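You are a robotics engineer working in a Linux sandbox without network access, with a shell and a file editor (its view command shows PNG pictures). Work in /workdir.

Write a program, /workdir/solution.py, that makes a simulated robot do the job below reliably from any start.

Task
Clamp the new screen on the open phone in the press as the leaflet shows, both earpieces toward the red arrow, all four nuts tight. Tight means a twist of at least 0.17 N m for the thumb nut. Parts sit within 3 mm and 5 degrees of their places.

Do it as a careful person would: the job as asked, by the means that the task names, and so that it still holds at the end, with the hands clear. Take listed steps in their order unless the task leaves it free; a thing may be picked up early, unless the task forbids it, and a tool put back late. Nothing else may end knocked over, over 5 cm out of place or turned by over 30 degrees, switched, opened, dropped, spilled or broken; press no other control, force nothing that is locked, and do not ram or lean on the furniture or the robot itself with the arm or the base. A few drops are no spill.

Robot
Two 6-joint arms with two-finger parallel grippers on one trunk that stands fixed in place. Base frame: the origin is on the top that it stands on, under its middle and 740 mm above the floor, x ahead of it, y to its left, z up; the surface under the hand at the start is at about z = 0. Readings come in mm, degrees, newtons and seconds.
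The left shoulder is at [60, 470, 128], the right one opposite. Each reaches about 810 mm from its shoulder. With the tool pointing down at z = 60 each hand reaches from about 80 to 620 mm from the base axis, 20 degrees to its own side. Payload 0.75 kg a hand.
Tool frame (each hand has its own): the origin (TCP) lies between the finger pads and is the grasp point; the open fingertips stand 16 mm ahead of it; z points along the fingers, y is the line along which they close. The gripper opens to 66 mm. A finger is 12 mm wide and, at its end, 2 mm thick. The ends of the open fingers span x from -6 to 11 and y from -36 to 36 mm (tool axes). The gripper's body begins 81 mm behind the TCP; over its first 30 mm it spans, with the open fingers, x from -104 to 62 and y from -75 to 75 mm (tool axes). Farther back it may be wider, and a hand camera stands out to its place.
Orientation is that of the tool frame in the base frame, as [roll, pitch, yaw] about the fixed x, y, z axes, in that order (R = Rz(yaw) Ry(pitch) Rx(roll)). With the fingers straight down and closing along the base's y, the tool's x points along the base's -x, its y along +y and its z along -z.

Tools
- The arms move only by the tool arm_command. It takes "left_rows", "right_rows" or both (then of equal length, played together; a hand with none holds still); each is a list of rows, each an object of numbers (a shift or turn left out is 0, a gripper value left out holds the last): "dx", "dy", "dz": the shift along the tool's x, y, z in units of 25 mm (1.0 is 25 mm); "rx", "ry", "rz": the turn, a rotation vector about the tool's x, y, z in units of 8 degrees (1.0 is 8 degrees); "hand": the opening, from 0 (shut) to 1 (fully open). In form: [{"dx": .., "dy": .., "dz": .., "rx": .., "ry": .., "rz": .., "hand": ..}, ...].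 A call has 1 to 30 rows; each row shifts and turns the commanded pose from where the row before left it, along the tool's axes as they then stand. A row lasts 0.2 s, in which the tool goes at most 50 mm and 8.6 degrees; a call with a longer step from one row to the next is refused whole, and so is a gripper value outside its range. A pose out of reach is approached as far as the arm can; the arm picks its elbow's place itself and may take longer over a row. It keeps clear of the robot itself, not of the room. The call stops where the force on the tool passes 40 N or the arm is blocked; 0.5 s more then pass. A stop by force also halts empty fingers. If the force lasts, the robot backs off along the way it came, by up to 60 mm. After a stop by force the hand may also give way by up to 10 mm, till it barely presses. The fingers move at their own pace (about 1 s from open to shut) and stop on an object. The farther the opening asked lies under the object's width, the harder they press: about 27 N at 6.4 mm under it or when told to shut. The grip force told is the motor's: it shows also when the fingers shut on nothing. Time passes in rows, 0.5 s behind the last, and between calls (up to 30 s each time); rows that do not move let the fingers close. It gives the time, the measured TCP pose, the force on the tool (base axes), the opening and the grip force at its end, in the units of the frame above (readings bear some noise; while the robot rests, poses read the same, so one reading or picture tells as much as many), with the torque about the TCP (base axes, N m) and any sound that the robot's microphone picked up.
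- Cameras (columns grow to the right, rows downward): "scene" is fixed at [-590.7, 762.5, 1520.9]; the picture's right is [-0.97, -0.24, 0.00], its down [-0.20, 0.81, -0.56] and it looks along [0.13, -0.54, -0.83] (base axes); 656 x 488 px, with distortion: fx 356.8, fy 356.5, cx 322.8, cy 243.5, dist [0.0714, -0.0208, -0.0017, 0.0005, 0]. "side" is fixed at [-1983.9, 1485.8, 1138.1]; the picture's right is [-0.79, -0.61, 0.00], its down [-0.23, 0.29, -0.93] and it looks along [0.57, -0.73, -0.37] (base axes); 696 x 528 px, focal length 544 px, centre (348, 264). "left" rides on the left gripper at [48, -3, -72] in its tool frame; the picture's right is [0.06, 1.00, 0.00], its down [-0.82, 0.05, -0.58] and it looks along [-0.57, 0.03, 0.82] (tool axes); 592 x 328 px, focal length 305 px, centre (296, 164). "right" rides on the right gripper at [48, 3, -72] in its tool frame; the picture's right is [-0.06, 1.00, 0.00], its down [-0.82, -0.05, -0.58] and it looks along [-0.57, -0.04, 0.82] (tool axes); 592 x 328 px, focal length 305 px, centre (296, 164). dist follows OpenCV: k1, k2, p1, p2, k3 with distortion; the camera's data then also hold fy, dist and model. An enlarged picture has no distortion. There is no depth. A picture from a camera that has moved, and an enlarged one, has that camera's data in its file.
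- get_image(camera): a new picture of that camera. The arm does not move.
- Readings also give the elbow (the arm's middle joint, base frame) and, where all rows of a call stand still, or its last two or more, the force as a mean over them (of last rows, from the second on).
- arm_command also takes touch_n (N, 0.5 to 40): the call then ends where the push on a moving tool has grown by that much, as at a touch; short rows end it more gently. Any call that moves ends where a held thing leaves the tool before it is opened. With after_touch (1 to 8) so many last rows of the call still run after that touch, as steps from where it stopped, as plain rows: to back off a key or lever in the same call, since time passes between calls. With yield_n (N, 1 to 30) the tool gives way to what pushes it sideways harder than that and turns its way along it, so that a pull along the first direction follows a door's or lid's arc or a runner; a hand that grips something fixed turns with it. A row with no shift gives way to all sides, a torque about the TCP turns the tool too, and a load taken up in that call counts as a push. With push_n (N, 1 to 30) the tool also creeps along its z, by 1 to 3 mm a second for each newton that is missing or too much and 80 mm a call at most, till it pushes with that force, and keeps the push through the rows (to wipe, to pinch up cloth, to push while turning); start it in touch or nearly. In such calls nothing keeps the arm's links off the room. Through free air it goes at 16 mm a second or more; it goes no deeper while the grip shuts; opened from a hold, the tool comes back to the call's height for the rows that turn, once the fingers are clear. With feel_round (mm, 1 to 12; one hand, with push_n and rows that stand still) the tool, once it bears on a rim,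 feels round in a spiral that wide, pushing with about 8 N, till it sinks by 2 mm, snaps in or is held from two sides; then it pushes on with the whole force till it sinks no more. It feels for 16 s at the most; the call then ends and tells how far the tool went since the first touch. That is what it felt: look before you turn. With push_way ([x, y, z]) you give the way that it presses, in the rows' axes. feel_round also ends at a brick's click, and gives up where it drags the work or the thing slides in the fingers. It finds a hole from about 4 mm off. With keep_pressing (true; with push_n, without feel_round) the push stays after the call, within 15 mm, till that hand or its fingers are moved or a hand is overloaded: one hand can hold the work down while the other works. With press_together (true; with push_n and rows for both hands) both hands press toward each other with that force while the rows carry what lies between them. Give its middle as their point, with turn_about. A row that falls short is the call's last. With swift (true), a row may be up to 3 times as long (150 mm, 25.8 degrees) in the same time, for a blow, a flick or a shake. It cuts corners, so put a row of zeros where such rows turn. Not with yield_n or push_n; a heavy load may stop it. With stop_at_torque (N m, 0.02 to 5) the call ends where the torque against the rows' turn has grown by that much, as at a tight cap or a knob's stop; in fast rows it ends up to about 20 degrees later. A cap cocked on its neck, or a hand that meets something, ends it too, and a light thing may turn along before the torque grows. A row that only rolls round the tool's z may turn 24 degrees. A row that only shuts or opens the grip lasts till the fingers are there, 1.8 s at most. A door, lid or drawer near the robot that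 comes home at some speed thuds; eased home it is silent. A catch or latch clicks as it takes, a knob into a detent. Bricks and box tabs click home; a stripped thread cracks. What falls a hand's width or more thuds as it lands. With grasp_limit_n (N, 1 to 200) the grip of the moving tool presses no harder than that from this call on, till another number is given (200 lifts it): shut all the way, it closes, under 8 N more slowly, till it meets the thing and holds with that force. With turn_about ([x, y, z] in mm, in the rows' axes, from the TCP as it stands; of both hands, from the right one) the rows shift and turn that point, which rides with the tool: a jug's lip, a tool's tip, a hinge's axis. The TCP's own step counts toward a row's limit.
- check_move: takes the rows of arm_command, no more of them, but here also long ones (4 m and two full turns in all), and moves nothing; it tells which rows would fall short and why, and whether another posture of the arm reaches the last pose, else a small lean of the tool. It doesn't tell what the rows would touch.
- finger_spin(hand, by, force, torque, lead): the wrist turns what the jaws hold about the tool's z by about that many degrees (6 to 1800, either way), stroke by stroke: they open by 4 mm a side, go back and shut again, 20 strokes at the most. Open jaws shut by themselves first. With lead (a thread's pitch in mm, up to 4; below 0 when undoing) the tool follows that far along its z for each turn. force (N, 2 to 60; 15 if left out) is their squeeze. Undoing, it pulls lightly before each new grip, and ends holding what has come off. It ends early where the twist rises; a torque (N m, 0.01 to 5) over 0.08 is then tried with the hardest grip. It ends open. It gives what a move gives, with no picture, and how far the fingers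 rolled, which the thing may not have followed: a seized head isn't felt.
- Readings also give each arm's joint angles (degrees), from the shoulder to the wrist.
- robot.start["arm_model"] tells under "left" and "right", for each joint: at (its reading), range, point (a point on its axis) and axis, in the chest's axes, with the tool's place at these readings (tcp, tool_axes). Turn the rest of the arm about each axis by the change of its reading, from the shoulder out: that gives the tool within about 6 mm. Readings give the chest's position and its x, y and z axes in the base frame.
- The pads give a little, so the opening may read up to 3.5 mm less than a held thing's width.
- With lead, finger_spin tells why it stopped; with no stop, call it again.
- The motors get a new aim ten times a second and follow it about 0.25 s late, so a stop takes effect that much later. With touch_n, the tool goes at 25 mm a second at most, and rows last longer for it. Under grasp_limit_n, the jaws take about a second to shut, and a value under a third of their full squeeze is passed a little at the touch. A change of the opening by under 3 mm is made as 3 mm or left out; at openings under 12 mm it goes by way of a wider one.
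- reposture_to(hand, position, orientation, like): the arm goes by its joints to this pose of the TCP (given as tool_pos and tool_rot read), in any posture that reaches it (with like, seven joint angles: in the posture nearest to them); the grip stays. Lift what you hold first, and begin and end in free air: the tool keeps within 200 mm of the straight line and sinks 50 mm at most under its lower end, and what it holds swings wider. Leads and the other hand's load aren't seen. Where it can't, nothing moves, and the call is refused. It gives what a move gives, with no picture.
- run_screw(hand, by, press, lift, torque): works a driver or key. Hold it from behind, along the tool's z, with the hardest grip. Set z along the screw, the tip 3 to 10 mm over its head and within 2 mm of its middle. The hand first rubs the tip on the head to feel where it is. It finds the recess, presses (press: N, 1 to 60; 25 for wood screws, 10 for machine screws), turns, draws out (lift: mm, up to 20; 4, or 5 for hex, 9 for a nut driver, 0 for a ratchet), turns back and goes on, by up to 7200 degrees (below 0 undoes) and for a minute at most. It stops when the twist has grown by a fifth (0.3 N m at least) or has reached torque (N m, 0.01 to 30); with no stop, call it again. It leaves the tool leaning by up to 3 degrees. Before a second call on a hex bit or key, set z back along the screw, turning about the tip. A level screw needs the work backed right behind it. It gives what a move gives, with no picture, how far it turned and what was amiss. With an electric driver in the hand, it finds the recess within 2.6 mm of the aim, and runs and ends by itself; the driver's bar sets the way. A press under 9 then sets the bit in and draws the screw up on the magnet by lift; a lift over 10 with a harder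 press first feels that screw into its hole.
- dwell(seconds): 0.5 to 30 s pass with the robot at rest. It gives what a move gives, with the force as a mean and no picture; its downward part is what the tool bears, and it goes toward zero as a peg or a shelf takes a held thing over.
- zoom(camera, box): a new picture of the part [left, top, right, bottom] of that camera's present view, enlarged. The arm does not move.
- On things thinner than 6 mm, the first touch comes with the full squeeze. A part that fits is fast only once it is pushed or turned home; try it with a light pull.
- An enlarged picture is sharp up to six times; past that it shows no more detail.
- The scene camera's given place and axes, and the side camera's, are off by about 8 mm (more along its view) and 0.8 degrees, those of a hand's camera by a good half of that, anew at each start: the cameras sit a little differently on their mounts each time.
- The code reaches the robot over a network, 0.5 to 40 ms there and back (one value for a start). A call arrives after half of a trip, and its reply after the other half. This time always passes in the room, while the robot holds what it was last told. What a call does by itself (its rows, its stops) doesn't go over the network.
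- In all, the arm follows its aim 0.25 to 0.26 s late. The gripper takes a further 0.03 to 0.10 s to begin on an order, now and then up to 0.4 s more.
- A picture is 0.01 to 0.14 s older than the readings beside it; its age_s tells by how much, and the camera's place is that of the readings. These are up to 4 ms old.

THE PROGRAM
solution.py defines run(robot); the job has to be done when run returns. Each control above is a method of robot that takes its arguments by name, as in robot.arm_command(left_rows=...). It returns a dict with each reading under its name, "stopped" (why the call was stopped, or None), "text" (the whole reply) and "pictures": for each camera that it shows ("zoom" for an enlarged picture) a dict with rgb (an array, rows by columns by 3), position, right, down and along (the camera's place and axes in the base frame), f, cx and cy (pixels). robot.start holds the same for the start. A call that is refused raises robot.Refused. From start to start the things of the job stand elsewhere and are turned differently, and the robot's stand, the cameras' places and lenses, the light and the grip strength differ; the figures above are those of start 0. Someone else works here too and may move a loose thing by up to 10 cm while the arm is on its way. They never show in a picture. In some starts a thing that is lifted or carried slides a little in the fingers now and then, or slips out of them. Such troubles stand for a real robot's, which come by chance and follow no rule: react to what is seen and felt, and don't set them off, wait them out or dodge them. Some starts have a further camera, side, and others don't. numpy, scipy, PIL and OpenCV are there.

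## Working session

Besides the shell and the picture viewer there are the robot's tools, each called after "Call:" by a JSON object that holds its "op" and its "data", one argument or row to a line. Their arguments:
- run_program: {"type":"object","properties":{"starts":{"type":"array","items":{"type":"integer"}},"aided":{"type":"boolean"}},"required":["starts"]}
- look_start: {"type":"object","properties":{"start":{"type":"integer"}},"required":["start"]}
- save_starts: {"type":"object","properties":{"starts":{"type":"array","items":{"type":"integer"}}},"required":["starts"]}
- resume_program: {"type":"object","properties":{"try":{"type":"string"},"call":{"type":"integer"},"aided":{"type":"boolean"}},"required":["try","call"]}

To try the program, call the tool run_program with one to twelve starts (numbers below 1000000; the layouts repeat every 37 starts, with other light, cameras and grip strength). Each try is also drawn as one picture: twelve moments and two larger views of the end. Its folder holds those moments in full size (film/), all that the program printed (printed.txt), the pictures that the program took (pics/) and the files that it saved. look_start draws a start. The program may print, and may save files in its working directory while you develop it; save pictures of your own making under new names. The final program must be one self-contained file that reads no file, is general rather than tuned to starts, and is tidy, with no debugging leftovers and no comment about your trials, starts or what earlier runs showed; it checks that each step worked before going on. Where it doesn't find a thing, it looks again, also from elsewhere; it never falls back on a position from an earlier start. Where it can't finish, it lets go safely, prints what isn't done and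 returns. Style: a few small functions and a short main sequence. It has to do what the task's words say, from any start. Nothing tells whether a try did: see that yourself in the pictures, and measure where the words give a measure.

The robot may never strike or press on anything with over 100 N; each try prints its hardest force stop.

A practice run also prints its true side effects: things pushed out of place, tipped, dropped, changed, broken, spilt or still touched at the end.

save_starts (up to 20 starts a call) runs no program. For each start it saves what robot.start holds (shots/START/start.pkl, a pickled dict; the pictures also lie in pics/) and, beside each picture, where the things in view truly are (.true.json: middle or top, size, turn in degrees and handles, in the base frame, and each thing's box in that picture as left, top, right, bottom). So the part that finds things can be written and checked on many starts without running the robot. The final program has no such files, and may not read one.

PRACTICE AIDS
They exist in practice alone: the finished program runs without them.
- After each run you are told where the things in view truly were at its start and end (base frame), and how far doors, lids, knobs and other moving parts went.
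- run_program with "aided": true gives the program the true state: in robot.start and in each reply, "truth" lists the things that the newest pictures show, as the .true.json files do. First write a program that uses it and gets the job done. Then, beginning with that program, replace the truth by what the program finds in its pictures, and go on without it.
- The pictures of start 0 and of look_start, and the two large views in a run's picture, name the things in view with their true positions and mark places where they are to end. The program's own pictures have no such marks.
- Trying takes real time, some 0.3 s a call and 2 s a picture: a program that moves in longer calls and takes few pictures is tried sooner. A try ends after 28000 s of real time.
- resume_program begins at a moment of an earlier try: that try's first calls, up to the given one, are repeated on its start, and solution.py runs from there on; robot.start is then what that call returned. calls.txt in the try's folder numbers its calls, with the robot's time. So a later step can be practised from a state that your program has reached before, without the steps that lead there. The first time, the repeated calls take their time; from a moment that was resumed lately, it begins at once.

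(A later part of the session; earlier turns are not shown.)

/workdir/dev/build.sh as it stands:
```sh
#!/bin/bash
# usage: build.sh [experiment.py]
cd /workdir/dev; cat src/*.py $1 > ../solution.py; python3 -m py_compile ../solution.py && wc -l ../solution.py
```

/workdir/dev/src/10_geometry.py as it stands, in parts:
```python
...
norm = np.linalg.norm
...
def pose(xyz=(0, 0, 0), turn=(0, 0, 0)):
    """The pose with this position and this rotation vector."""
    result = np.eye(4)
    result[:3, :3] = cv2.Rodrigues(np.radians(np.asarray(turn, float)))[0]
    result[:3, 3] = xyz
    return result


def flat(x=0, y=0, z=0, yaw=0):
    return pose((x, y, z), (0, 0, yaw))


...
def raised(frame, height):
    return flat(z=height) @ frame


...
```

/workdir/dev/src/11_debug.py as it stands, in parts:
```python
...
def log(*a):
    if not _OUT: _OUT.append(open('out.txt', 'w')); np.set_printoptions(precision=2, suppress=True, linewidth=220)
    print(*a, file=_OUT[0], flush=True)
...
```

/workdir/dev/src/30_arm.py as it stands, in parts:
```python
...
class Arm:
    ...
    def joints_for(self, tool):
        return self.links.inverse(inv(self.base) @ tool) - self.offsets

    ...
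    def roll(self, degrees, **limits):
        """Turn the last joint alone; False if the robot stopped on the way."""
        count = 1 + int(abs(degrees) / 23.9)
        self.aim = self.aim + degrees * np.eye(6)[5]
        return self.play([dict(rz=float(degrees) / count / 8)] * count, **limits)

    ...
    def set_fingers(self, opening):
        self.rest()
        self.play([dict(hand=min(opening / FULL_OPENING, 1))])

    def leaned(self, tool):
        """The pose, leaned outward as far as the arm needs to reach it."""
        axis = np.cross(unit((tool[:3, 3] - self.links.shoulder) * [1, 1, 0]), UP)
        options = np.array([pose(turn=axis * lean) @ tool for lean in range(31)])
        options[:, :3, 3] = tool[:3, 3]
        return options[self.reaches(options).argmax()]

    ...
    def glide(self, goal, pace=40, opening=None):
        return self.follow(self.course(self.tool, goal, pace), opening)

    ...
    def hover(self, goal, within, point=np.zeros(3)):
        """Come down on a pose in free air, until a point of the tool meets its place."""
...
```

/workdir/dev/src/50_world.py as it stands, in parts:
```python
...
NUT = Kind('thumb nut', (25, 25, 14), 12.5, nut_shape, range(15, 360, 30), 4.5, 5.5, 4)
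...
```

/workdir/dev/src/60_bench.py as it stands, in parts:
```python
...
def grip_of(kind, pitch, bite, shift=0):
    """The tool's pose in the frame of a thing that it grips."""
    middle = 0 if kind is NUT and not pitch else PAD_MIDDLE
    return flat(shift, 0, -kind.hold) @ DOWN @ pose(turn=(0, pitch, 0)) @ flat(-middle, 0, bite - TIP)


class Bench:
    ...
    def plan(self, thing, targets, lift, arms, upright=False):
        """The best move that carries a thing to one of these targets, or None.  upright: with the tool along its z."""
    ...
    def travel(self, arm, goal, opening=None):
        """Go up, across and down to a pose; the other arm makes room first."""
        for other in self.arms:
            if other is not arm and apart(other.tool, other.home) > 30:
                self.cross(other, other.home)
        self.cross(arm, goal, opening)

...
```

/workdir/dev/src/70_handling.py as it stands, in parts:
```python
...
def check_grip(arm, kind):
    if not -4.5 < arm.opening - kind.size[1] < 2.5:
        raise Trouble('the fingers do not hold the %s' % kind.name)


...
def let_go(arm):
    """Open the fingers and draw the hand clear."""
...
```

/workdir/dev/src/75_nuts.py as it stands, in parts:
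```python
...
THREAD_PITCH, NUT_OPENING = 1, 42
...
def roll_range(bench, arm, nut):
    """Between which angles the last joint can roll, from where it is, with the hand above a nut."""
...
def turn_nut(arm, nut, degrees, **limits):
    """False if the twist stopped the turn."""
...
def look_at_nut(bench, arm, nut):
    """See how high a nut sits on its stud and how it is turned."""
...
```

View /tmp/a.png

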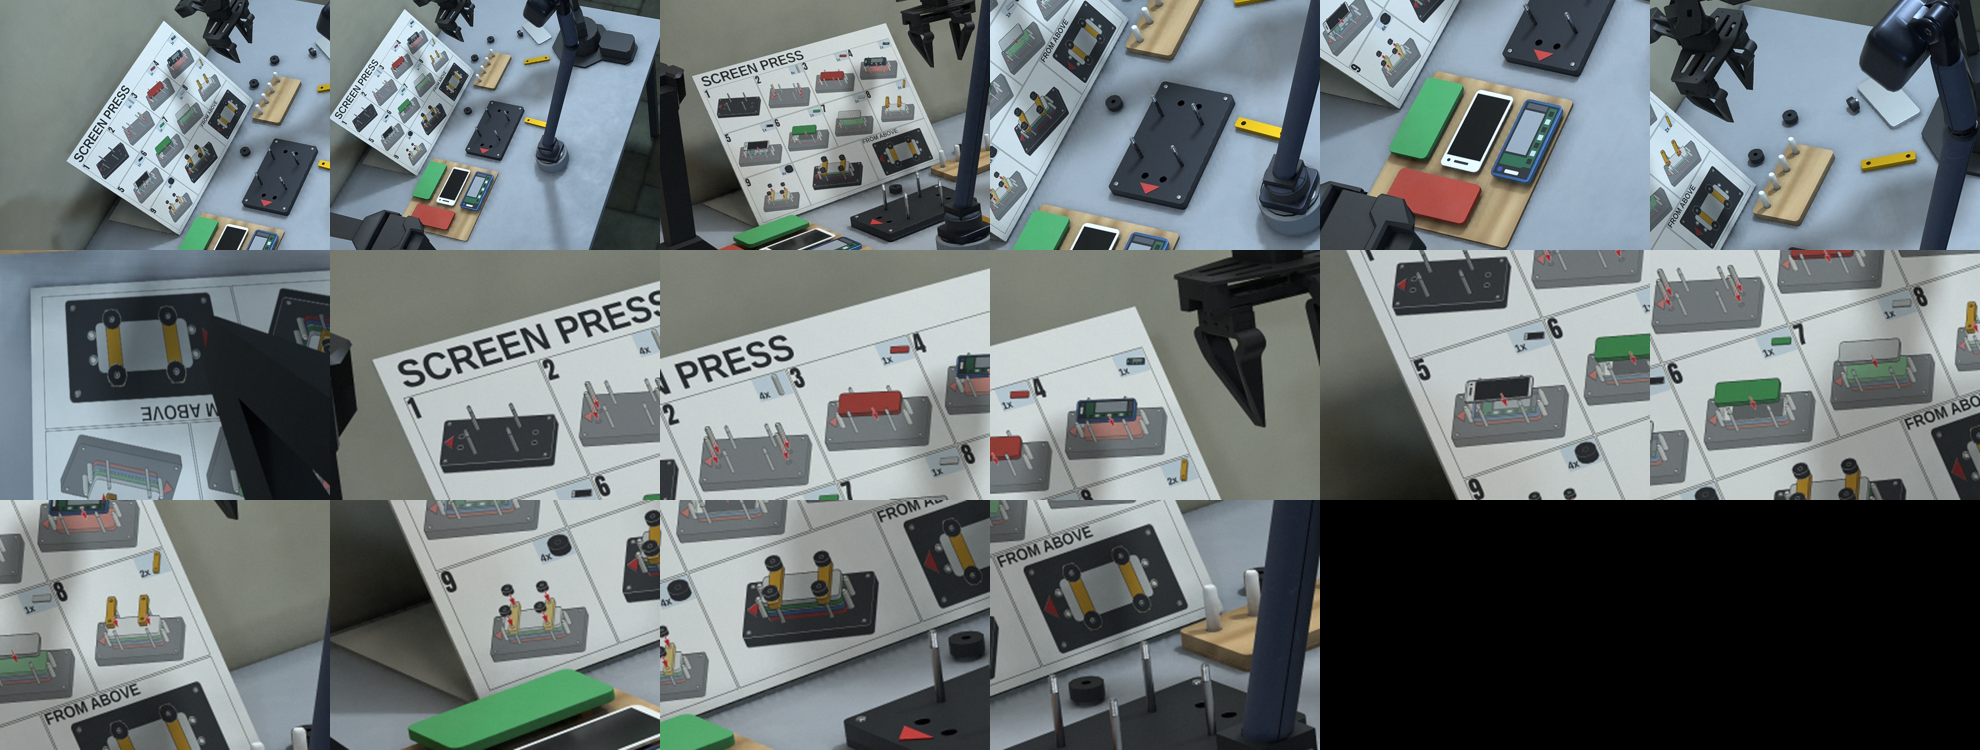

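```bash
cd /workdir/runs; sed -n 1286p 019_start16/calls.txt | cut -c1-150; grep -n "DONE thumb" 019_start16/out.txt; awk '/DONE thumb/{c++} c>=1' 019_start16/out.txt | grep -E "turn|nut \[|SCREW|TROUBLE|DONE|STOP" | grep -v refit | cut -c1-120 | head -90
```

```text
1286 1444.3 s arm_command
445:DONE thumb nut 1046.7
481:DONE thumb nut 1163.6
517:DONE thumb nut 1270.7
568:DONE thumb nut 1438.2
DONE thumb nut 1046.7
SCREW right [185.8 -43.6  81.7] False 915.5
  nut [ 0.04  0.44 11.21] yaw 18.1 ray [-20. -45.  97.]
   turn 306 True q6 164 tq 0.11 op 23.8 [ 0.5 -0.2 -0.3] [-2.1, -4.8, -1.6] 1076.8
   turn 301 True q6 165 tq 0.1 op 22.2 [ 0.   0.1 -0.5] [-0.3, -1.4, 0.1] 1089.7
   turn 299 True q6 164 tq 0.05 op 23.5 [-0.1  0.   0.1] [-0.4, 3.0, 0.0] 1102.2
   turn 300 True q6 164 tq 0.05 op 23.5 [-0.1  0.2 -0.1] [2.2, 9.4, 0.2] 1114.7
SCREWED None -161.0 165.0
  nut [0.09 0.26 7.82] yaw 18.9 ray [  1.  50. 133.]
  sits thumb nut [ 63.1 -49.3 -67.8   0.1  -0.2  14.3]
   turn 164 True q6 164 tq 0.06 op 22.2 [-0.4  0.2  0.1] [3.9, 10.6, 8.6] 1158.7
  sits thumb nut [ 0.5  0.  -0.2 -0.2  0.1  3.7]
DONE thumb nut 1163.6
SCREW right [185.8  33.   81.6] False 1163.6
  nut [ 0.18 -0.14 10.81] yaw 18.1 ray [-19. -45. 102.]
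   turn 304 True q6 165 tq 0.09 op 22.4 [-0.1  0.8  0.4] [-0.4, -1.2, 0.2] 1181.6
   turn 299 True q6 164 tq -0.02 op 23.8 [0.  0.  0.2] [4.9, 18.0, 4.8] 1193.7
   turn 300 True q6 164 tq 0.02 op 22.2 [ 0.7 -0.2  1. ] [0.8, 6.4, -0.2] 1210.9
   turn 300 True q6 164 tq 0.0 op 22.9 [ 0.3 -0.4 -0.4] [1.5, 7.4, 0.1] 1225.8
SCREWED None -161.0 165.0
  nut [-0.04 -0.3   7.45] yaw 15.5 ray [ -2.  49. 132.]
  sits thumb nut [ -65.7 -244.2  -67.2    0.5   -0.5  -14.8]
   turn 173 True q6 164 tq 0.01 op 22.2 [-0.3 -0.4 -0.2] [5.7, 15.0, 11.8] 1265.8
  sits thumb nut [  0.2   0.5  -1.5   0.4  -0.3 -11.8]
DONE thumb nut 1270.7
SCREW left [251.4  32.9  80.3] False 1057.1
  nut [ 0.23 -0.51 11.05] yaw 3.4 ray [-14.  46.  99.]
   turn 306 True q6 164 tq 0.02 op 22.4 [-0.1  0.3  0.6] [2.1, -5.7, -0.6] 1295.5
   turn 300 True q6 164 tq 0.0 op 23.8 [ 0.5 -0.1  0.5] [3.4, -11.5, 0.6] 1307.6
   turn 300 True q6 164 tq 0.06 op 22.2 [ 0.6 -2.   0.9] [-0.1, 1.1, -1.0] 1319.8
   turn 300 True q6 164 tq -0.01 op 23.1 [-0.6 -0.7  1.1] [1.0, -4.1, 1.5] 1332.1
SCREWED None -161.0 165.0
  nut [-0.33 -0.13  7.75] yaw 29.4 ray [ 31. -37. 135.]
  sits thumb nut [-135.6  -43.   -67.6    0.5    0.2    0.4]
   turn 177 True q6 164 tq -0.02 op 22.2 [ 0.  -0.9 -0.3] [-1.1, -4.9, 6.6] 1433.2
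  sits thumb nut [-0.  -0.3 -0.2  0.6  0.1 14.1]
DONE thumb nut 1438.2
SCREW left [251.4 -43.7  81.6] False 1394.0
  nut [ 0.26  0.31 10.98] yaw 28.7 ray [ -8.  48. 102.]
   turn 305 True q6 164 tq -0.01 op 22.4 [-0.4  1.7 -1. ] [10.7, -27.0, 7.5] 1461.7
   turn 300 True q6 164 tq 0.03 op 23.8 [ 0.7  0.6 -1.2] [1.9, -5.8, 0.7] 1474.1
   turn 300 True q6 165 tq 0.03 op 22.2 [0.6 0.2 1.1] [5.2, -13.8, 2.8] 1488.9
   turn 300 True q6 165 tq 0.0 op 23.1 [ 0.2 -1.2  1.2] [6.6, -16.1, 2.9] 1501.2
SCREWED None -161.0 165.0
  nut [-0.22  0.44  7.73] yaw 27.3 ray [ 30. -41. 132.]
SCREW right [185.8 -43.6  78.2] True 1444.3
  nut [-0.21  0.85  7.66] yaw 18.5 ray [-19. -44.  96.]
   turn 4 True q6 -138 tq 0.14 op 22.4 [ 0.2  0.  -0.1] [-2.5, -2.7, 0.9] 1530.8
   turn 5 True q6 -133 tq 0.11 op 22.4 [ 0.1  0.1 -0.1] [-0.3, -1.2, 1.2] 1531.5
   turn 5 True q6 -128 tq 0.11 op 22.4 [ 0.1  0.1 -0.1] [-0.3, -1.6, 0.7] 1532.2
   turn 5 True q6 -123 tq 0.15 op 22.2 [ 0.1  0.1 -0.1] [-0.9, -2.1, 0.7] 1532.9
   turn 5 True q6 -118 tq 0.06 op 22.2 [ 0.1  0.1 -0.1] [-1.5, -3.1, 0.8] 1533.8
   turn 5 True q6 -113 tq 0.11 op 22.2 [ 0.1  0.1 -0.1] [-0.9, -1.1, -0.1] 1534.5
   turn 5 True q6 -108 tq 0.06 op 22.2 [ 0.1  0.1 -0. ] [-3.1, -9.5, -1.2] 1535.2
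   turn 5 True q6 -103 tq 0.08 op 22.2 [ 0.1  0.3 -0.4] [-0.7, -1.6, -0.6] 1536.1
   turn 5 True q6 -98 tq 0.11 op 22.2 [ 0.1  0.3 -0.4] [-0.7, -0.9, -0.7] 1536.8
   turn 5 True q6 -93 tq 0.03 op 22.2 [ 0.1  0.3 -0.4] [-0.8, -5.1, -1.1] 1537.5
   turn 257 True q6 165 tq 0.01 op 22.2 [ 0.2 -0.3 -0.5] [-0.6, -0.8, -0.3] 1540.3
   turn 299 True q6 164 tq 0.02 op 23.1 [-0.7 -0.9  0. ] [1.7, 5.6, 0.1] 1552.4
   turn 300 True q6 164 tq 0.12 op 22.2 [-1.7  0.2 -0.7] [3.3, 12.1, 0.3] 1566.1
STOP stopped in row 3 (right hand): the torque grew by the amount asked; the commanded pose is  [187.22 -43.54  81.91] 1
   turn 47 False q6 -89 tq 0.03 op 22.4 [-1.   1.2  0.1] [0.5, -2.2, -0.1] 1577.2
   turn 5 True q6 -144 tq -0.01 op 23.3 [ 0.6 -0.3 -0.4] [-0.1, -3.6, -3.9] 1584.9
   turn 5 True q6 -139 tq 0.09 op 23.3 [ 0.7 -0.4 -0.4] [-0.5, -1.2, 0.1] 1585.6
   turn 5 True q6 -134 tq 0.15 op 23.3 [ 0.7 -0.4 -0.3] [-3.4, -7.2, 0.5] 1586.3
   turn 5 True q6 -129 tq 0.03 op 23.3 [ 0.7 -0.4 -0.3] [-0.7, -3.7, -1.9] 1587.0
   turn 5 True q6 -124 tq 0.13 op 23.3 [ 0.8 -0.4 -0.3] [-1.1, -0.4, -0.1] 1587.7
   turn 5 True q6 -120 tq 0.17 op 23.3 [ 0.8 -0.4 -0.3] [-1.3, -1.0, 0.6] 1588.4
   turn 5 True q6 -114 tq 0.15 op 23.3 [ 0.9 -0.5 -0.3] [-0.4, -0.5, 3.6] 1589.1
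   turn 5 True q6 -110 tq 0.14 op 23.3 [ 1.  -0.4 -0.3] [-0.4, 0.4, -3.9] 1589.8
   turn 5 True q6 -105 tq 0.19 op 23.3 [ 1.  -0.5 -0.3] [-1.4, 0.3, 0.5] 1590.5
   turn 5 True q6 -99 tq 0.11 op 23.1 [ 1.  -0.4 -0.3] [2.4, 9.1, 0.4] 1591.2
STOP stopped in row 4 (right hand): the torque grew by the amount asked; the commanded pose is  [186.4  -46.13  81.11] 1
   turn 68 False q6 -31 tq 0.12 op 23.1 [-2.6  0.6 -0.4] [-0.4, -3.0, 2.1] 1593.5
   turn 4 True q6 -146 tq 0.15 op 22.4 [ 0.4  0.2 -0.4] [0.2, 1.0, 0.4] 1601.8
   turn 5 True q6 -141 tq 0.16 op 22.4 [ 0.4  0.2 -0.3] [-2.4, -7.8, 0.6] 1602.5
   turn 5 True q6 -137 tq 0.15 op 22.4 [ 0.4  0.3 -0.3] [-1.1, -1.4, 0.8] 1603.2
   turn 5 True q6 -132 tq 0.15 op 22.2 [ 0.4  0.3 -0.3] [-1.8, -0.1, 1.0] 1604.1
   turn 5 True q6 -126 tq 0.04 op 22.2 [ 0.4  0.3 -0.3] [-2.9, -10.5, -4.4] 1604.8
   turn 5 True q6 -122 tq 0.14 op 22.2 [ 0.4  0.4 -0.3] [-1.6, -1.5, 0.1] 1605.5
   turn 5 True q6 -117 tq 0.13 op 22.2 [ 0.4  0.4 -0.3] [-1.7, -7.2, 0.6] 1606.2
   turn 5 True q6 -112 tq 0.14 op 22.2 [ 0.3  0.4 -0.3] [-2.3, -8.0, 0.9] 1607.1
   turn 5 True q6 -107 tq 0.12 op 22.2 [ 0.5  0.4 -0.3] [0.5, 1.1, -0.1] 1607.8
   turn 5 True q6 -102 tq 0.13 op 22.2 [ 0.5  0.5 -0.3] [-0.3, 1.6, -2.5] 1608.5
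STOP stopped in row 6 (right hand): the torque grew by the amount asked; the commanded pose is  [186.36 -48.74  80.9 ] 1
   turn 75 False q6 -27 tq 0.08 op 22.0 [ 1.2 -5.1 -0.3] [3.3, 14.2, 6.9] 1610.8
   turn 5 True q6 -142 tq 0.12 op 23.8 [-0.9 -0.4  0.4] [0.8, 5.1, 2.0] 1618.9
   turn 5 True q6 -137 tq 0.12 op 23.8 [-0.9 -0.4  0.4] [1.7, 7.2, 6.0] 1619.6
   turn 5 True q6 -132 tq 0.09 op 23.8 [-1.  -0.5  0.4] [0.8, 4.1, -0.2] 1620.3
   turn 5 True q6 -127 tq 0.18 op 23.8 [-1.  -0.5  0.4] [-0.7, 1.9, 0.2] 1621.0
```

```bash
cd /workdir/runs; ls -d 01[2-7]*; grep -E "turn|nut \[|SCREW|TROUBLE|STOP" 017_start12/out.txt | grep -v refit | cut -c1-110 | tail -130 | awk '{ if ($1=="turn" && ($2==5||$2==4||$2==6)) printf "%s ", $7; else print }'
```

```text
012_start0
012_start13
012_start3
013_start3
013_start4
014_start18
014_start2
014_start6
015_start3
015_start4
015_start6
016_start12
016_start14
016_start16
016_start18
016_start19
016_start4
016_start6
016_start8
017_start12
```

```bash
cd /workdir/runs; cat > ../dev/nl.sh <<'E'
#!/bin/bash
# compact nut log
awk '/^SCREW .*True/{c++} c>=1' $1/out.txt | grep -E "turn|nut \[|SCREW|TROUBLE|FINI" | grep -v "refit\|sits" | sed 's/\[ */[/g' | awk '{ if ($1=="turn" && $2<8 && $2>-8) {printf "%s ", $7; s=1; op=$9} else { if(s) printf "(op %s)\n", op; s=0; print substr($0,1,75)} }'
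E
chmod +x ../dev/nl.sh; ../dev/nl.sh 019_start16 | head -90; ls 017_start12; wc -l 017_start12/out.txt; grep -c turn 017_start12/out.txt
```

```text
SCREW right [185.8 -43.6  78.2] True 1444.3
  nut [-0.21  0.85  7.66] yaw 18.5 ray [-19. -44.  96.]
0.14 0.11 0.11 0.15 0.06 0.11 0.06 0.08 0.11 0.03 (op 22.2)
   turn 257 True q6 165 tq 0.01 op 22.2 [0.2 -0.3 -0.5] [-0.6, -0.8, -0.3] 
   turn 299 True q6 164 tq 0.02 op 23.1 [-0.7 -0.9  0. ] [1.7, 5.6, 0.1] 15
   turn 300 True q6 164 tq 0.12 op 22.2 [-1.7  0.2 -0.7] [3.3, 12.1, 0.3] 1
   turn 47 False q6 -89 tq 0.03 op 22.4 [-1.   1.2  0.1] [0.5, -2.2, -0.1] 
-0.01 0.09 0.15 0.03 0.13 0.17 0.15 0.14 0.19 0.11 (op 23.1)
   turn 68 False q6 -31 tq 0.12 op 23.1 [-2.6  0.6 -0.4] [-0.4, -3.0, 2.1] 
0.15 0.16 0.15 0.15 0.04 0.14 0.13 0.14 0.12 0.13 (op 22.2)
   turn 75 False q6 -27 tq 0.08 op 22.0 [1.2 -5.1 -0.3] [3.3, 14.2, 6.9] 16
0.12 0.12 0.09 0.18 0.15 0.03 0.09 0.13 0.07 0.14 (op 23.8)
   turn 115 False q6 17 tq 0.17 op 21.8 [4.5 3.8 0.5] [-0.3, 1.5, 3.6] 1627
0.08 0.14 0.1 0.12 0.08 0.12 0.03 0.09 0.15 0.11 (op 22.0)
   turn 97 False q6 13 tq 0.09 op 21.8 [-5.4 -0.8 -0.1] [3.3, 11.5, 7.4] 16
0.11 0.16 0.07 0.17 0.1 0.17 0.08 0.08 0.03 0.12 (op 22.0)
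   turn 100 False q6 13 tq 0.09 op 22.4 [3.8 -1.7 -0.2] [0.8, 0.2, 2.1] 166
0.06 0.03 0.11 0.11 0.15 0.06 0.12 0.06 0.09 0.1 (op 23.3)
   turn 102 False q6 13 tq 0.13 op 22.0 [-3.3  4.1 -0.3] [0.3, -2.1, -2.2] 
0.14 0.01 0.11 0.04 0.03 0.05 0.12 0.1 0.03 0.04 (op 23.5)
   turn 96 False q6 9 tq 0.14 op 22.2 [0.5 -4.6  0.5] [4.8, 12.8, 5.6] 1698
0.1 0.15 0.11 0.13 0.1 0.06 0.11 0.09 0.11 0.16 (op 23.8)
   turn 109 False q6 17 tq 0.05 op 21.8 [1.9  5.2 -0.3] [0.9, 0.7, -4.3] 17
SCREWED None -161.0 165.0
  nut [-0.01  0.49  5.6 ] yaw 29.6 ray [-30. -45. 128.]
SCREW right [251.4  32.9  78.1] True 1720.2
  nut [-0.16 -0.21  7.88] yaw 29.7 ray [-11. -49.  99.]
0.06 0.1 0.09 0.08 0.07 0.03 0.05 0.03 0.05 0.09 (op 22.7)
   turn 273 True q6 165 tq 0.03 op 22.4 [0.3 -0.1 -0.7] [-3.6, -10.3, -5.1]
   turn 300 True q6 164 tq 0.03 op 23.8 [-0.3 -0.2 -0.2] [-2.2, -6.7, 0.3] 
   turn 214 False q6 78 tq 0.16 op 22.2 [-2.7 -1.1  0.5] [1.6, 5.3, 0.3] 17
0.35 0.27 (op 23.8)
SCREWED 844.2269076793917 -161.0 165.0
  nut [0.08 -0.37  5.27] yaw 15.4 ray [48.  11. 129.]
SCREW right [251.4 -43.7  78.1] True 1783.5
  nut [0.17 0.38 7.63] yaw 26.9 ray [-13. -49.  96.]
0.0 0.04 0.02 0.06 0.03 0.03 0.05 0.02 0.01 0.02 (op 22.7)
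   turn 274 True q6 165 tq 0.09 op 22.2 [0.3  0.4 -2.2] [0.4, 3.8, -1.2] 18
   turn 299 True q6 164 tq 0.06 op 23.8 [-0.   0.3 -0.1] [0.7, 0.7, -0.7] 1
   turn 260 False q6 123 tq 0.09 op 22.0 [-1.1 -0.7  0.9] [-2.7, -5.5, -1.0
0.27 0.32 (op 22.0)
SCREWED 890.8087686254288 -161.0 165.0
  nut [-0.13  0.13  5.06] yaw 13.8 ray [43.  20. 136.]
SCREW left [185.8  33.   77.8] True 1516.4
  nut [0.13 -0.43  7.61] yaw 15.6 ray [-23.  44. 100.]
0.02 0.1 0.11 0.02 0.13 0.0 0.12 0.03 0.03 0.01 (op 22.2)
   turn 246 True q6 165 tq 0.01 op 22.2 [0.4 0.9 1.3] [-0.9, 3.2, -1.2] 188
   turn 300 True q6 164 tq 0.08 op 22.9 [0.9 0.4 0.1] [-0.6, 4.2, -2.8] 189
   turn 245 False q6 109 tq 0.1 op 23.8 [0.2 -0.2 -1. ] [1.1, -5.9, 0.3] 19
0.21 0.32 0.23 0.36 0.3 (op 23.1)
SCREWED 864.3640928424617 -161.0 165.0
  nut [0.12 -0.13  5.31] yaw 22.2 ray [-40. -26. 134.]
SCREW left [185.8 -43.6  76. ] True 1931.3
  nut [0.18 0.28 5.91] yaw 4.0 ray [-10.  48.  99.]
0.09 0.08 0.06 0.09 0.07 0.08 0.07 0.1 0.11 0.07 (op 23.8)
   turn 146 False q6 44 tq 0.12 op 23.1 [-1.2  3.7 -0.7] [-0.6, 2.5, 0.6] 1
0.15 0.16 0.26 0.01 0.06 0.16 0.32 0.44 (op 22.2)
SCREWED 234.0274940391447 -161.0 165.0
  nut [0.13 0.39 5.34] yaw 21.3 ray [-48. -18. 140.]
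SCREW left [251.4  32.9  75.7] True 1973.4
  nut [-0.07 -0.19  5.57] yaw 15.6 ray [-22.  46.  99.]
0.18 0.36 0.54 (op 22.2)
SCREWED 12.615239378817478 -161.0 165.0
  nut [0.03 0.03 5.26] yaw 15.0 ray [-12. -51. 135.]
SCREW right [251.4 -43.7  75.5] True 1860.1
  nut [0.02 0.31 5.38] yaw 14.5 ray [-22. -43. 100.]
0.16 0.35 0.45 (op 22.0)
SCREWED 12.86391862152982 -161.0 165.0
  nut [0.06 0.34 5.3 ] yaw 9.7 ray [45.  18. 135.]
SCREW right [185.8  33.   75.7] True 2018.9
  nut [-0.01  0.05  5.03] yaw 22.8 ray [-17. -45.  96.]
0.27 0.32 (op 22.7)
SCREWED 8.94665934602699 -161.0 165.0
TROUBLE a nut is not on its stud 2039.4
   candidate thumb nut [185.  33.  76.] 0 1.45 0.55 False
SCREW right [185.8 -43.6  75.7] True 2085.8
  nut [-0.09  0.5   5.35] yaw 20.5 ray [-17. -46.  99.]
0.2 0.48 0.67 (op 22.4)
SCREWED 12.153959500205929 -161.0 165.0
TROUBLE a nut is not on its stud 2148.1
   candidate thumb nut [186. -43.  76.] 0 1.41 0.55 False
SCREW right [185.8 -43.6  75. ] True 2196.4
  nut [-0.04  0.71  5.32] yaw 20.9 ray [-21. -46.  95.]
0.22 0.48 0.61 (op 22.4)
SCREWED 12.256244934191045 -161.0 165.0
TROUBLE a nut is not on its stud 2259.4
   candidate thumb nut [186. -44.  76.] 0 1.18 0.55 False
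SCREW right [185.8 -43.6  75.4] True 2307.7
  nut [-0.01  0.53  5.54] yaw 20.6 ray [-19. -45.  99.]
0.2 0.42 0.59 (op 22.4)
calls.txt
film
film.png
log.pkl
out.txt
pics
printed.txt
solution.py
261 017_start12/out.txt
0
```

```bash
cd /workdir/runs; head -c 5000 017_start12/out.txt
```

```text
  refit thumb nut [ 1.08 -1.45 -0.05 -0.1  -0.09  0.82] z 14.0 1.0 64
  refit thumb nut [-0.3   0.2   0.79  0.26 -0.63  0.36] z 14.7 0.96 123
   hover [0.35 0.06 1.39] lag [ 0.11 -0.2  -0.03 -0.35  0.08  0.22] bias [0. 0. 0. 0. 0. 0.]
   hover [0.47 0.42 0.03] lag [-0.24  0.11 -0.17  0.49  0.1  -0.74] bias [ 0.1  -0.18 -0.03 -0.32  0.07  0.2 ]
   sink 7.0 [ 1.16 -0.37  0.17] [0.9, 2.9, 6.4]
   sink 0.0 [ 1.27 -0.19 -0.61] [2.3, 2.7, 6.3]
  shut 22.8 [-0.83  0.85  0.4 ]
  hold [-0.81 -0.06  0.56  0.44  0.86  0.49] 0.83 40 opening 22.8
   hover [-0.23  0.27 -0.09] lag [-0.08  0.08 -0.1   0.25  0.08 -0.17] bias [ 0.1  -0.13 -0.08 -0.32  0.06  0.2 ]
   sink 3.8 [ 0.09 -0.13  0.71] [2.1, 4.1, 8.0]
   sink 0.0 [ 0.07 -0.13 -2.98] [3.0, 8.6, 14.9]
   start q6 -1 tq 0.06 pos [-0.12  0.83  7.34] op 22.3 F [3.0, 8.6, 14.9] 731.3 
   stroke 166 q6 164 tq 0.02 pos [ 0.67 -1.01  6.33] op 22.3 F [3.4, 10.7, 11.7] 734.0 
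   regrip q6 -135 tq -0.06 pos [1.62 1.91 5.7 ] op 24.0 F [-3.5, -7.1, 0.1] 739.7 
   stroke 465 q6 164 tq -0.04 pos [-0.79  1.27  5.54] op 23.8 F [0.7, 0.4, -0.1] 743.6 
   regrip q6 -135 tq 0.08 pos [1.89 2.75 2.68] op 22.3 F [-0.8, 3.1, -0.5] 749.6 
   stroke 764 q6 164 tq -0.12 pos [-1.3   2.25  2.5 ] op 22.3 F [-1.0, -3.3, -0.7] 754.4 
   regrip q6 -135 tq 0.02 pos [0.82 0.13 2.54] op 23.8 F [-4.7, -14.0, 0.5] 760.0 
   stroke 1063 q6 165 tq -0.1 pos [-0.15  0.22  1.98] op 23.7 F [-1.7, -10.6, -0.4] 764.4 
   regrip q6 -135 tq 0.04 pos [1.34 1.33 3.13] op 23.2 F [2.8, 17.3, 0.1] 770.1 
   stroke 1363 q6 165 tq -0.12 pos [-0.82  2.18  3.2 ] op 22.3 F [2.6, 8.3, 1.1] 775.2 
   regrip q6 -135 tq -0.01 pos [-0.25 -1.4   0.82] op 23.6 F [-4.0, -10.0, 0.1] 780.9 
   stroke 1662 q6 164 tq 0.01 pos [ 0.99 -1.39  0.14] op 23.2 F [-3.9, -12.4, 1.2] 786.0 
   regrip q6 -135 tq -0.01 pos [2.08 3.16 1.62] op 22.8 F [-0.3, 6.8, -0.9] 791.7 
   stroke 1962 q6 165 tq -0.09 pos [-1.41  3.    1.79] op 22.3 F [2.8, 11.6, 0.0] 796.5 
   regrip q6 -135 tq 0.03 pos [ 0.22 -0.54  0.52] op 23.8 F [-2.6, -10.3, 2.1] 802.2 
   stroke 2261 q6 165 tq -0.07 pos [ 0.26 -0.62 -0.49] op 23.7 F [-1.2, -7.1, 0.7] 807.4 
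   regrip q6 -135 tq 0.04 pos [1.45 1.49 1.75] op 22.3 F [2.0, 13.3, -0.7] 813.5 
   stroke 2448 q6 51 tq 0.06 pos [ 0.26 -0.04  1.86] op 22.6 F [-2.2, -2.5, 5.6] 817.7 stopped in row 9 (right hand): the torque grew by the amount asked; the commanded pose is now the measured one
   regrip q6 -159 tq 0.02 pos [ 0.39  0.47 -0.17] op 23.2 F [-5.4, -16.4, -0.3] 822.5 
   creep q6 -153 tq -0.04 pos [ 0.47  0.28 -0.17] op 22.9 F [-1.5, -4.8, 3.3] 823.2 
   creep q6 -147 tq -0.02 pos [ 0.48  0.06 -0.27] op 22.6 F [-0.7, -0.7, 3.7] 824.0 
   creep q6 -141 tq -0.05 pos [ 0.52 -0.04 -0.26] op 22.5 F [-1.7, -0.6, 7.0] 824.7 
   creep q6 -135 tq -0.04 pos [ 0.51 -0.04 -0.37] op 22.3 F [-4.5, -4.0, 11.6] 825.4 
   creep q6 -129 tq -0.03 pos [ 0.49 -0.19 -0.55] op 22.3 F [-3.3, -4.9, 11.1] 826.1 
   creep q6 -123 tq -0.02 pos [ 0.4  -0.23 -0.55] op 22.3 F [-1.2, -0.8, 1.4] 826.8 
   creep q6 -117 tq -0.07 pos [ 0.39 -0.24 -0.66] op 22.3 F [0.5, -0.2, -0.9] 827.5 
   creep q6 -111 tq -0.06 pos [ 0.44 -0.32 -0.66] op 22.3 F [-1.0, -0.7, 0.0] 828.2 
   creep q6 -105 tq -0.09 pos [ 0.43 -0.32 -0.76] op 22.3 F [-2.5, -1.8, 10.7] 828.9 
   creep q6 -99 tq -0.03 pos [ 0.44 -0.32 -0.86] op 22.3 F [-1.6, 0.7, 0.4] 829.6 
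   creep q6 -93 tq -0.08 pos [ 0.35 -0.37 -0.96] op 22.3 F [-0.8, -1.7, 0.6] 830.3 
   creep q6 -87 tq -0.08 pos [ 0.35 -0.36 -0.97] op 22.3 F [-1.7, -2.0, 2.9] 831.0 
   creep q6 -82 tq -0.38 pos [ 0.08 -0.5  -1.08] op 22.5 F [-1.8, -5.9, 10.2] 831.8 
   creep q6 -76 tq -0.37 pos [-0.98 -0.46 -0.96] op 23.1 F [-1.7, -6.3, -0.1] 832.5 
   creep q6 -70 tq -0.37 pos [-2.26 -0.41 -1.24] op 23.6 F [-0.2, -3.1, 10.6] 833.2 
   creep q6 -64 tq -0.26 pos [-3.44  0.55 -1.47] op 23.2 F [1.5, 3.6, 8.6] 833.9 
   creep q6 -57 tq -0.2 pos [-4.37  1.65 -1.49] op 22.5 F [0.0, -5.0, 3.3] 834.6 
   creep q6 -52 tq -0.37 pos [-4.95  2.6  -1.51] op 21.9 F [-1.8, -11.9, 13.0] 835.3 
   creep q6 -46 tq -0.41 pos [-5.71  2.99 -1.93] op 21.9 F [-1.0, -10.3, 5.8] 836.0 
   creep q6 -40 tq -0.34 pos [-6.09  4.18 -1.85] op 21.3 F [-0.7, -7.0, 14.9] 836.7 
   creep q6 -34 tq -0.49 pos [-6.54  5.67 -2.16] op 20.7 F [-2.3, -16.7, 11.7] 837.4 
   creep q6 -28 tq -0.35 pos [-6.33  7.32 -1.98] op 18.9 F [-2.0, -14.0, 5.4] 838.1 
   creep q6 -22 tq -0.3 pos [-5.89  8.45 -2.24] op 17.8 F [-2.3, -9.8, 14.4] 838.8 
   creep q6 -16 tq -0.48 pos [-5.29  9.26 -2.55] op 17.7 F [-4.5, -19.8, 6.2] 839.5 
   creep q6 -11 tq -0.62 pos [-4.73 10.15 -2.93] op 17.6 F [-5.7, -23.3, 6.9] 840.2 
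   creep q6 -3 tq -0.2 pos [-3.82 11.79 -2.99] op 16.1 F [-10.4, -31.4, 1.2] 841.0 
   creep q6 3 tq -0.12 pos [-2.26 12.79 -2.96] op 14.1 F [-9.4, -25.4, 16.8] 841.7 
   creep q6 9 tq -0.21 pos [-0.62 13.85 -2.84] op 12.6 F [-8.1, -20.5, 14.0] 842.4 
   creep q6 15 tq -0.28 pos [ 0.25 14.77 -3.11] op 11.5 F [-9.6, -22.9, 19.6] 843.1 
   creep q6 20 tq -0.3 pos [ 1.47 15.33 -3.07]
```

```bash
cd /workdir/dev; cat > x2.py <<'E'
DONE=8
FLATS=np.array([flat(yaw=22.5+45*k) for k in range(8)])
def regrip(arm, nut, low):
    for _ in range(4):
        tools = nut.pose @ FLATS @ grip_of(NUT, 0, NUT.bite)
        rolls = arm.joints_for(tools)[:, 5]
        first = np.where(rolls > low, rolls, np.inf).argmin()
        arm.set_fingers(NUT_OPENING)
        arm.roll(rolls[first] - arm.q[5])
        arm.hover(tools[first], 1.1)
        arm.set_fingers(0)
        check_grip(arm, NUT)
        log('  regrip',arm.opening,'q6 %.0f'%arm.q[5])
        if arm.opening<23: return
        nut.pose=nut.pose@flat(yaw=30)
def truth(b,tag):
    T=b.robot.get_image(camera='scene')['truth']
    o=' '.join('%s%s'%(t['name'][-4:],np.array(t['centre'][:2]).astype(int).tolist()) for t in T if t['name'] in('pressure plate',) or 'screen' in t['name'][-6:] or 'pad' in t['name'])
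    n=sorted((int(t['centre'][0]),int(t['centre'][1]),int(t['centre'][2]),int(t['yaw'])) for t in T if t['name']=='thumb nut')
    log('TRUTH',tag,o,n,max(a.reply['clock'] for a in b.arms))
def approach(b,nut):
    move=b.plan(nut,nut.pose[None],4,b.arms,True);arm=move.arm
    log('SCREW',arm.side,nut.pose[:3,3].round(1))
    b.travel(arm,arm.leaned(raised(nut.pose@move.grip,22)),NUT_OPENING);z=nut.pose[2,3]
    try: look_at_nut(b,arm,nut)
    except Trouble as e: log('TROUBLE',e)
    arm.glide(raised(nut.pose@move.grip,12),5)
    return arm,*roll_range(b,arm,nut),z
def experiment(b):
    nuts=[t for t in b.things if t.kind is NUT]
    for t in nuts:t.pose=raised(t.pose,-3.5)
    near=lambda x,y:min(nuts,key=lambda t:norm(t.pose[:2,3]-[x,y]))
    order=[near(251,-44),near(186,33),near(186,-44),near(251,33)]
    order[0].pose=raised(order[0].pose,3.3)
    truth(b,'start')
    for nut in order:
        arm,low,high,_=approach(b,nut)
        while (left:=(nut.pose[2,3]-70.4-6.5)*360)>10:
            regrip(arm,nut,low);turn_nut(arm,nut,min(left,high-arm.q[5]))
        let_go(arm);truth(b,'down')
    tight=set()
    for k in range(7):
        for nut in order:
            if nut in tight and k<6: continue
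            arm,low,high,z=approach(b,nut);nut.pose[2,3]=z
            regrip(arm,nut,low);tq=[]
            for i in range(12):
                arm.roll(7.5);tq.append(arm.reply[arm.side+'_ft_torque'][2])
                if tq[-1]>.4: tight.add(nut);break
            nut.pose=nut.pose@flat(z=-len(tq)*7.5/360,yaw=-len(tq)*7.5)
            log('TQ',k,'z %.2f'%(nut.pose[2,3]-70.4),*tq,'op',arm.opening)
            let_go(arm);truth(b,'round %d'%k)
    for nut in order[:2]:
        arm,low,high,z=approach(b,nut);regrip(arm,nut,100);tq=[]
        for i in range(30):
            arm.roll(-4);tq.append(arm.reply[arm.side+'_ft_torque'][2])
        log('UNDO',*tq,'op',arm.opening)
        let_go(arm);truth(b,'undone')
E
python3 mkres.py 019_start16 x2.py
```

```text
1638 ../solution.py
```

Call:
{"op": "resume_program", "data": {
  "try": "019_start16",
  "call": 1286,
  "aided": true
}}

```text
start 16: the program ran to its end; ended at 2518 s after 1069 calls; force stops 0; side effects: none; picture: runs/021_start16/film.png
truly, at the start (base frame, mm): press bed middle [233.0, 333.0, 18.0], turned 0.0 degrees; open phone middle [180.0, 214.0, 18.0], turned -90.0 degrees; new screen middle [261.0, 215.0, 15.0], turned -91.0 degrees; press pad middle [336.0, 214.0, 18.0], turned -90.0 degrees; pressure plate middle [123.0, -176.0, 4.0], turned -136.0 degrees; guide pin middle [348.0, -174.0, 26.0], turned 90.0 degrees; guide pin middle [348.0, -212.0, 26.0], turned 90.0 degrees; guide pin middle [348.0, -250.0, 26.0], turned 90.0 degrees; guide pin middle [348.0, -288.0, 26.0], turned 90.0 degrees; clamp bar middle [303.0, 121.0, 5.0], turned -90.0 degrees; clamp bar middle [226.0, -384.0, 5.0], turned -80.0 degrees; thumb nut middle [65.0, -79.0, 7.0], turned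 164.0 degrees; thumb nut middle [300.0, -20.0, 7.0], turned -26.0 degrees; thumb nut middle [251.0, -297.0, 7.0], turned -60.0 degrees; thumb nut middle [299.0, -108.0, 7.0], turned 0.0 degrees; leaflet middle [485.0, 25.0, 133.0], turned -90.0 degrees
truly, at the end (base frame, mm): press bed middle [219.0, -6.0, 21.0], turned -90.0 degrees; open phone middle [219.0, -5.0, 29.0], turned -90.0 degrees; new screen middle [218.0, -6.0, 35.0], turned -90.0 degrees; press pad middle [218.0, -6.0, 40.0], turned -90.0 degrees; pressure plate middle [217.0, -5.0, 48.0], turned -90.0 degrees; guide pin middle [203.0, 61.0, 28.0], turned 120.0 degrees; guide pin middle [233.0, 61.0, 28.0], turned 150.0 degrees; clamp bar middle [218.0, 33.0, 57.0], turned -90.0 degrees; clamp bar middle [218.0, -43.0, 57.0], turned -90.0 degrees; thumb nut middle [251.0, -44.0, 69.0], turned -138.0 degrees; thumb nut middle [251.0, 32.0, 69.0], turned -149.0 degrees; thumb nut middle [185.0, 32.0, 69.0], turned 124.0 degrees; leaflet middle [485.0, 25.0, 133.0], turned -90.0 degrees
```

```bash
cd /workdir/runs; grep -E "TRUTH|TQ|UNDO|SCREW|nut \[|regrip|TROUBLE|Error|STOP" 021_start16/out.txt | grep -v refit | sed 's/ ray.*//; s/\[ */[/g' | awk '/TRUTH|TQ|UNDO|Error|STOP|TROUBLE/{print buf $0; buf=""; next} /regrip/{buf=buf "g" $2 " "; next} /SCREW/{buf=buf substr($2,1,1) $3 $4 " "; next} {buf=buf "v" $(NF-2) $NF " "}' | cut -c1-220
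```

```text
TRUTH start  pad[219, -7] late[218, -5] [(185, -44, 71, 139), (185, 32, 71, 165)] 1446.7
l[251.4-43.7 TROUBLE a nut is not on its stud
g23.3 g23.5 g22.2 g22.2 g22.0 g22.0 g22.0 g22.0 TRUTH down reen[219, -6]  pad[219, -7] late[218, -5] [(185, -44, 71, 139), (185, 32, 71, 165), (251, -44, 70, 79), (251, 32, 71, 30)] 1569.2
r[185.833. TROUBLE a nut is not on its stud
g23.5 g22.0 g22.0 TRUTH down reen[219, -6]  pad[219, -7] late[218, -5] [(185, -44, 71, 139), (185, 32, 70, 22), (251, 32, 71, 30)] 1617.3
l[185.8-43.6 v7.68]19.1 g23.5 g23.5 g22.0 g22.0 TRUTH down reen[219, -6]  pad[219, -7] late[218, -5] [(185, -44, 70, 76), (185, 32, 70, 22), (251, -44, 70, 79), (251, 32, 71, 30)] 1668.5
r[251.432.9 TROUBLE a nut is not on its stud
g23.5 g22.0 g22.0 TRUTH down  pad[219, -7] late[218, -5] [(185, 32, 70, 22), (251, 32, 70, -112)] 1716.1
r[251.4-43.7 v6.52]18.4 g22.0 TQ 0 z 6.25 0.03 0.05 0.02 0.04 0.02 0.01 0.07 0.04 0.05 0.08 0.04 0.05 op 22.0
TRUTH round 0  pad[219, -7] late[218, -5] [(185, -44, 70, 76), (185, 32, 70, 22), (251, -44, 69, -11)] 1741.9
l[185.833. TROUBLE a nut is not on its stud
g22.0 TQ 0 z 6.25 0.05 0.05 0.04 0.09 0.01 0.09 0.03 0.12 0.03 0.1 0.05 0.09 op 22.0
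TRUTH round 0 reen[219, -6]  pad[219, -7] late[218, -5] [(185, -44, 70, 76), (185, 32, 69, -67), (251, -44, 69, -11), (251, 32, 70, -112)] 1774.7
r[185.8-43.6 v6.71]15.8 g22.0 TQ 0 z 6.25 0.02 0.07 0.05 0.11 0.02 0.05 0.08 0.11 0.07 0.09 0.12 0.06 op 22.0
TRUTH round 0 reen[219, -6]  pad[219, -7] late[218, -5] [(185, -44, 70, -14), (185, 32, 69, -67)] 1805.5
l[251.432.9 v6.29]8.1 g22.0 TQ 0 z 6.25 0.03 0.04 0.03 0.04 0.06 0.02 0.09 0.01 0.02 0.08 0.06 0.06 op 22.0
TRUTH round 0 reen[219, -6]  pad[219, -7] late[218, -5] [(185, -44, 70, -14), (185, 32, 69, -67), (251, -44, 69, -11), (251, 32, 69, 158)] 1837.9
r[251.4-43.7 v6.25]18.9 g22.0 TQ 1 z 6.00 0.0 0.02 0.09 0.1 0.12 0.12 0.05 0.12 0.06 0.11 0.14 0.21 op 22.0
TRUTH round 1  pad[219, -7] late[218, -5] [(185, -44, 70, -14), (185, 32, 69, -67), (251, -44, 69, -100)] 1868.8
l[185.833. TROUBLE a nut is not on its stud
g22.0 TQ 1 z 6.00 0.06 0.04 0.01 0.08 0.08 0.07 0.11 0.11 0.11 0.17 0.15 0.11 op 22.0
TRUTH round 1 reen[218, -6]  pad[219, -7] late[218, -5] [(185, -44, 70, -14), (185, 32, 69, -157), (251, -44, 69, -100), (251, 32, 69, 158)] 1902.0
r[185.8-43.6 v]15.9 g22.0 TQ 1 z 6.00 0.05 0.02 0.11 0.08 0.07 0.15 0.08 0.06 0.02 0.09 0.07 0.03 op 22.0
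TRUTH round 1 reen[218, -6]  pad[219, -7] late[218, -5] [(185, -44, 69, -104), (185, 32, 69, -157)] 1932.7
l[251.432.9 v5.68]8.1 g22.0 TQ 1 z 6.00 0.04 0.01 0.07 0.02 0.07 0.06 0.09 0.09 0.08 0.09 0.12 0.11 op 22.0
TRUTH round 1 reen[218, -6]  pad[219, -7] late[218, -5] [(185, -44, 69, -104), (185, 32, 69, -157), (251, -44, 69, -100), (251, 32, 69, 69)] 1965.2
r[251.4-43.7 v5.82]19.7 g22.0 TQ 2 z 5.75 0.17 0.19 0.17 0.23 0.22 0.32 0.26 0.3 0.27 0.31 0.25 0.36 op 22.0
TRUTH round 2  pad[219, -7] late[218, -5] [(185, -44, 69, -104), (185, 32, 69, -157), (251, -44, 69, 173)] 1995.8
l[185.833. v6.05]26.5 g23.3 g23.8 g22.2 TQ 2 z 5.75 0.17 0.12 0.11 0.22 0.13 0.22 0.24 0.23 0.21 0.17 0.24 0.21 op 22.0
TRUTH round 2 reen[218, -6]  pad[219, -7] late[218, -5] [(185, -44, 69, -104), (185, 32, 69, 117), (251, -44, 69, 173), (251, 32, 69, 69)] 2041.7
r[185.8-43.6 v6.24]16.4 g22.0 TQ 2 z 5.75 0.07 0.08 0.06 0.06 0.1 0.06 0.08 0.08 0.06 0.05 0.08 0.06 op 22.0
TRUTH round 2 reen[218, -6]  pad[219, -7] late[218, -5] [(185, -44, 69, 167), (185, 32, 69, 117)] 2072.3
l[251.432.9 v5.71]8.5 g22.0 TQ 2 z 5.75 0.07 0.04 0.07 0.05 0.05 0.06 0.01 0.03 0.08 0.04 0.07 0.09 op 22.0
TRUTH round 2 reen[218, -6]  pad[219, -7] late[218, -5] [(185, -44, 69, 167), (185, 32, 69, 117), (251, -44, 69, 173), (251, 32, 69, -21)] 2105.0
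r[251.4-43.7 v]22.4 g22.0 TQ 3 z 5.71 0.32 0.43 op 22.2
TRUTH round 3  pad[219, -7] late[218, -5] [(185, -44, 69, 167), (185, 32, 69, 117), (251, -44, 69, 161)] 2128.3
r[185.833. v5.68]26.9 g22.0 TQ 3 z 5.50 0.19 0.18 0.2 0.22 0.26 0.24 0.28 0.32 0.36 0.39 0.34 0.35 op 22.0
TRUTH round 3 reen[218, -6]  pad[219, -7] late[217, -5] [(185, 32, 69, 30), (251, 32, 69, -21)] 2155.0
r[185.8-43.6 v5.89]16.5 g22.0 TQ 3 z 5.50 0.04 0.1 0.07 0.09 0.11 0.05 0.11 0.07 0.07 0.09 0.17 0.07 op 22.0
TRUTH round 3 reen[218, -6]  pad[219, -7] late[217, -5] [(185, -44, 69, 77), (185, 32, 69, 32)] 2180.0
l[251.432.9 v5.56]9.2 g22.0 TQ 3 z 5.50 0.05 0.13 0.17 0.16 0.18 0.17 0.22 0.21 0.25 0.27 0.31 0.33 op 22.0
TRUTH round 3 reen[218, -6]  pad[219, -6] late[217, -5] [(185, -44, 69, 77), (185, 32, 69, 33), (251, -44, 69, 167), (251, 32, 69, -109)] 2213.0
r[185.833. v5.36]3.5 g22.0 TQ 4 z 5.40 0.23 0.2 0.33 0.31 0.52 op 22.7
TRUTH round 4 reen[218, -6]  pad[219, -6] late[217, -5] [(185, 32, 69, 5), (251, 32, 69, -109)] 2241.7
r[185.8-43.6 v]16.5 g22.0 TQ 4 z 5.25 0.07 0.1 0.04 0.1 0.13 0.04 0.18 0.16 0.12 0.18 0.24 0.18 op 22.0
TRUTH round 4 reen[218, -6]  pad[218, -6] late[217, -5] [(185, -44, 69, -12), (185, 32, 69, 5)] 2270.0
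l[251.432.9 v5.43]10.8 g22.0 TQ 4 z 5.40 0.29 0.34 0.39 0.38 0.41 op 22.0
TRUTH round 4 reen[218, -6]  pad[218, -6] late[217, -5] [(185, -44, 69, -12), (185, 32, 69, 5), (251, -44, 69, 167), (251, 32, 69, -143)] 2297.5
r[185.8-43.6 v5.49]18.1 g22.0 TQ 5 z 5.07 0.3 0.27 0.32 0.28 0.33 0.4 0.38 0.39 0.45 op 22.2
TRUTH round 5 reen[218, -6]  pad[218, -6] late[217, -5] [(185, -44, 69, -75), (185, 32, 69, 5)] 2326.4
l[251.4-43.7 TROUBLE a nut is not on its stud
g22.9 TQ 6 z 5.50 0.09 0.07 0.08 0.06 0.05 0.11 0.11 0.1 0.1 0.5 op 23.1
TRUTH round 6 reen[218, -6]  pad[218, -6] late[217, -5] [(185, -44, 69, -75), (185, 32, 69, 5), (251, -44, 69, 97), (251, 32, 69, -143)] 2358.6
r[185.833. v5.66]5.0 g22.0 TQ 6 z 5.38 0.54 op 22.4
TRUTH round 6 reen[218, -6]  pad[218, -6] late[217, -5] [(185, 32, 69, 5), (251, 32, 69, -143)] 2383.2
l[185.8-43.6 v5.07]14.9 g22.0 TQ 6 z 5.04 0.46 op 22.2
TRUTH round 6 reen[218, -6]  pad[218, -6] late[217, -5] [(185, -44, 69, -79), (185, 32, 69, 5), (251, -44, 69, 97), (251, 32, 69, -143)] 2411.9
l[251.432.9 TROUBLE a nut is not on its stud
g22.2 TQ 6 z 5.38 0.46 op 22.2
TRUTH round 6 reen[218, -6]  pad[218, -6] late[217, -5] [(185, -44, 69, -79), (185, 32, 69, 5), (251, -44, 69, 97), (251, 32, 69, -149)] 2431.1
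r[251.4-43.7 v5.63]14.6 g23.8 g22.7 UNDO -0.04 -0.05 -0.02 -0.07 -0.03 -0.1 -0.08 -0.05 -0.03 -0.06 -0.03 -0.04 -0.05 -0.06 -0.03 -0.02 -0.06 -0.11 -0.04 -0.05 -0.05 0.0 -0.04 -0.04 -0.08 -0.08 -0.1 -0.12 -0.1 -0.08 op 2
TRUTH undone  pad[218, -6] late[217, -5] [(185, -44, 69, -79), (185, 32, 69, 5), (251, -44, 69, -138)] 2481.2
r[185.833. v5.17]5.4 g22.0 UNDO -0.06 -0.03 -0.04 -0.11 -0.07 -0.1 -0.07 -0.09 -0.11 -0.08 -0.1 -0.11 -0.07 -0.1 -0.13 -0.05 -0.05 -0.1 -0.06 -0.07 -0.1 -0.07 -0.04 -0.09 -0.04 -0.09 -0.05 -0.09 -0.01 -0.09 op 22.0
TRUTH undone reen[218, -6]  pad[218, -6] late[217, -5] [(185, 32, 69, 124), (251, 32, 69, -149)] 2518.0
```

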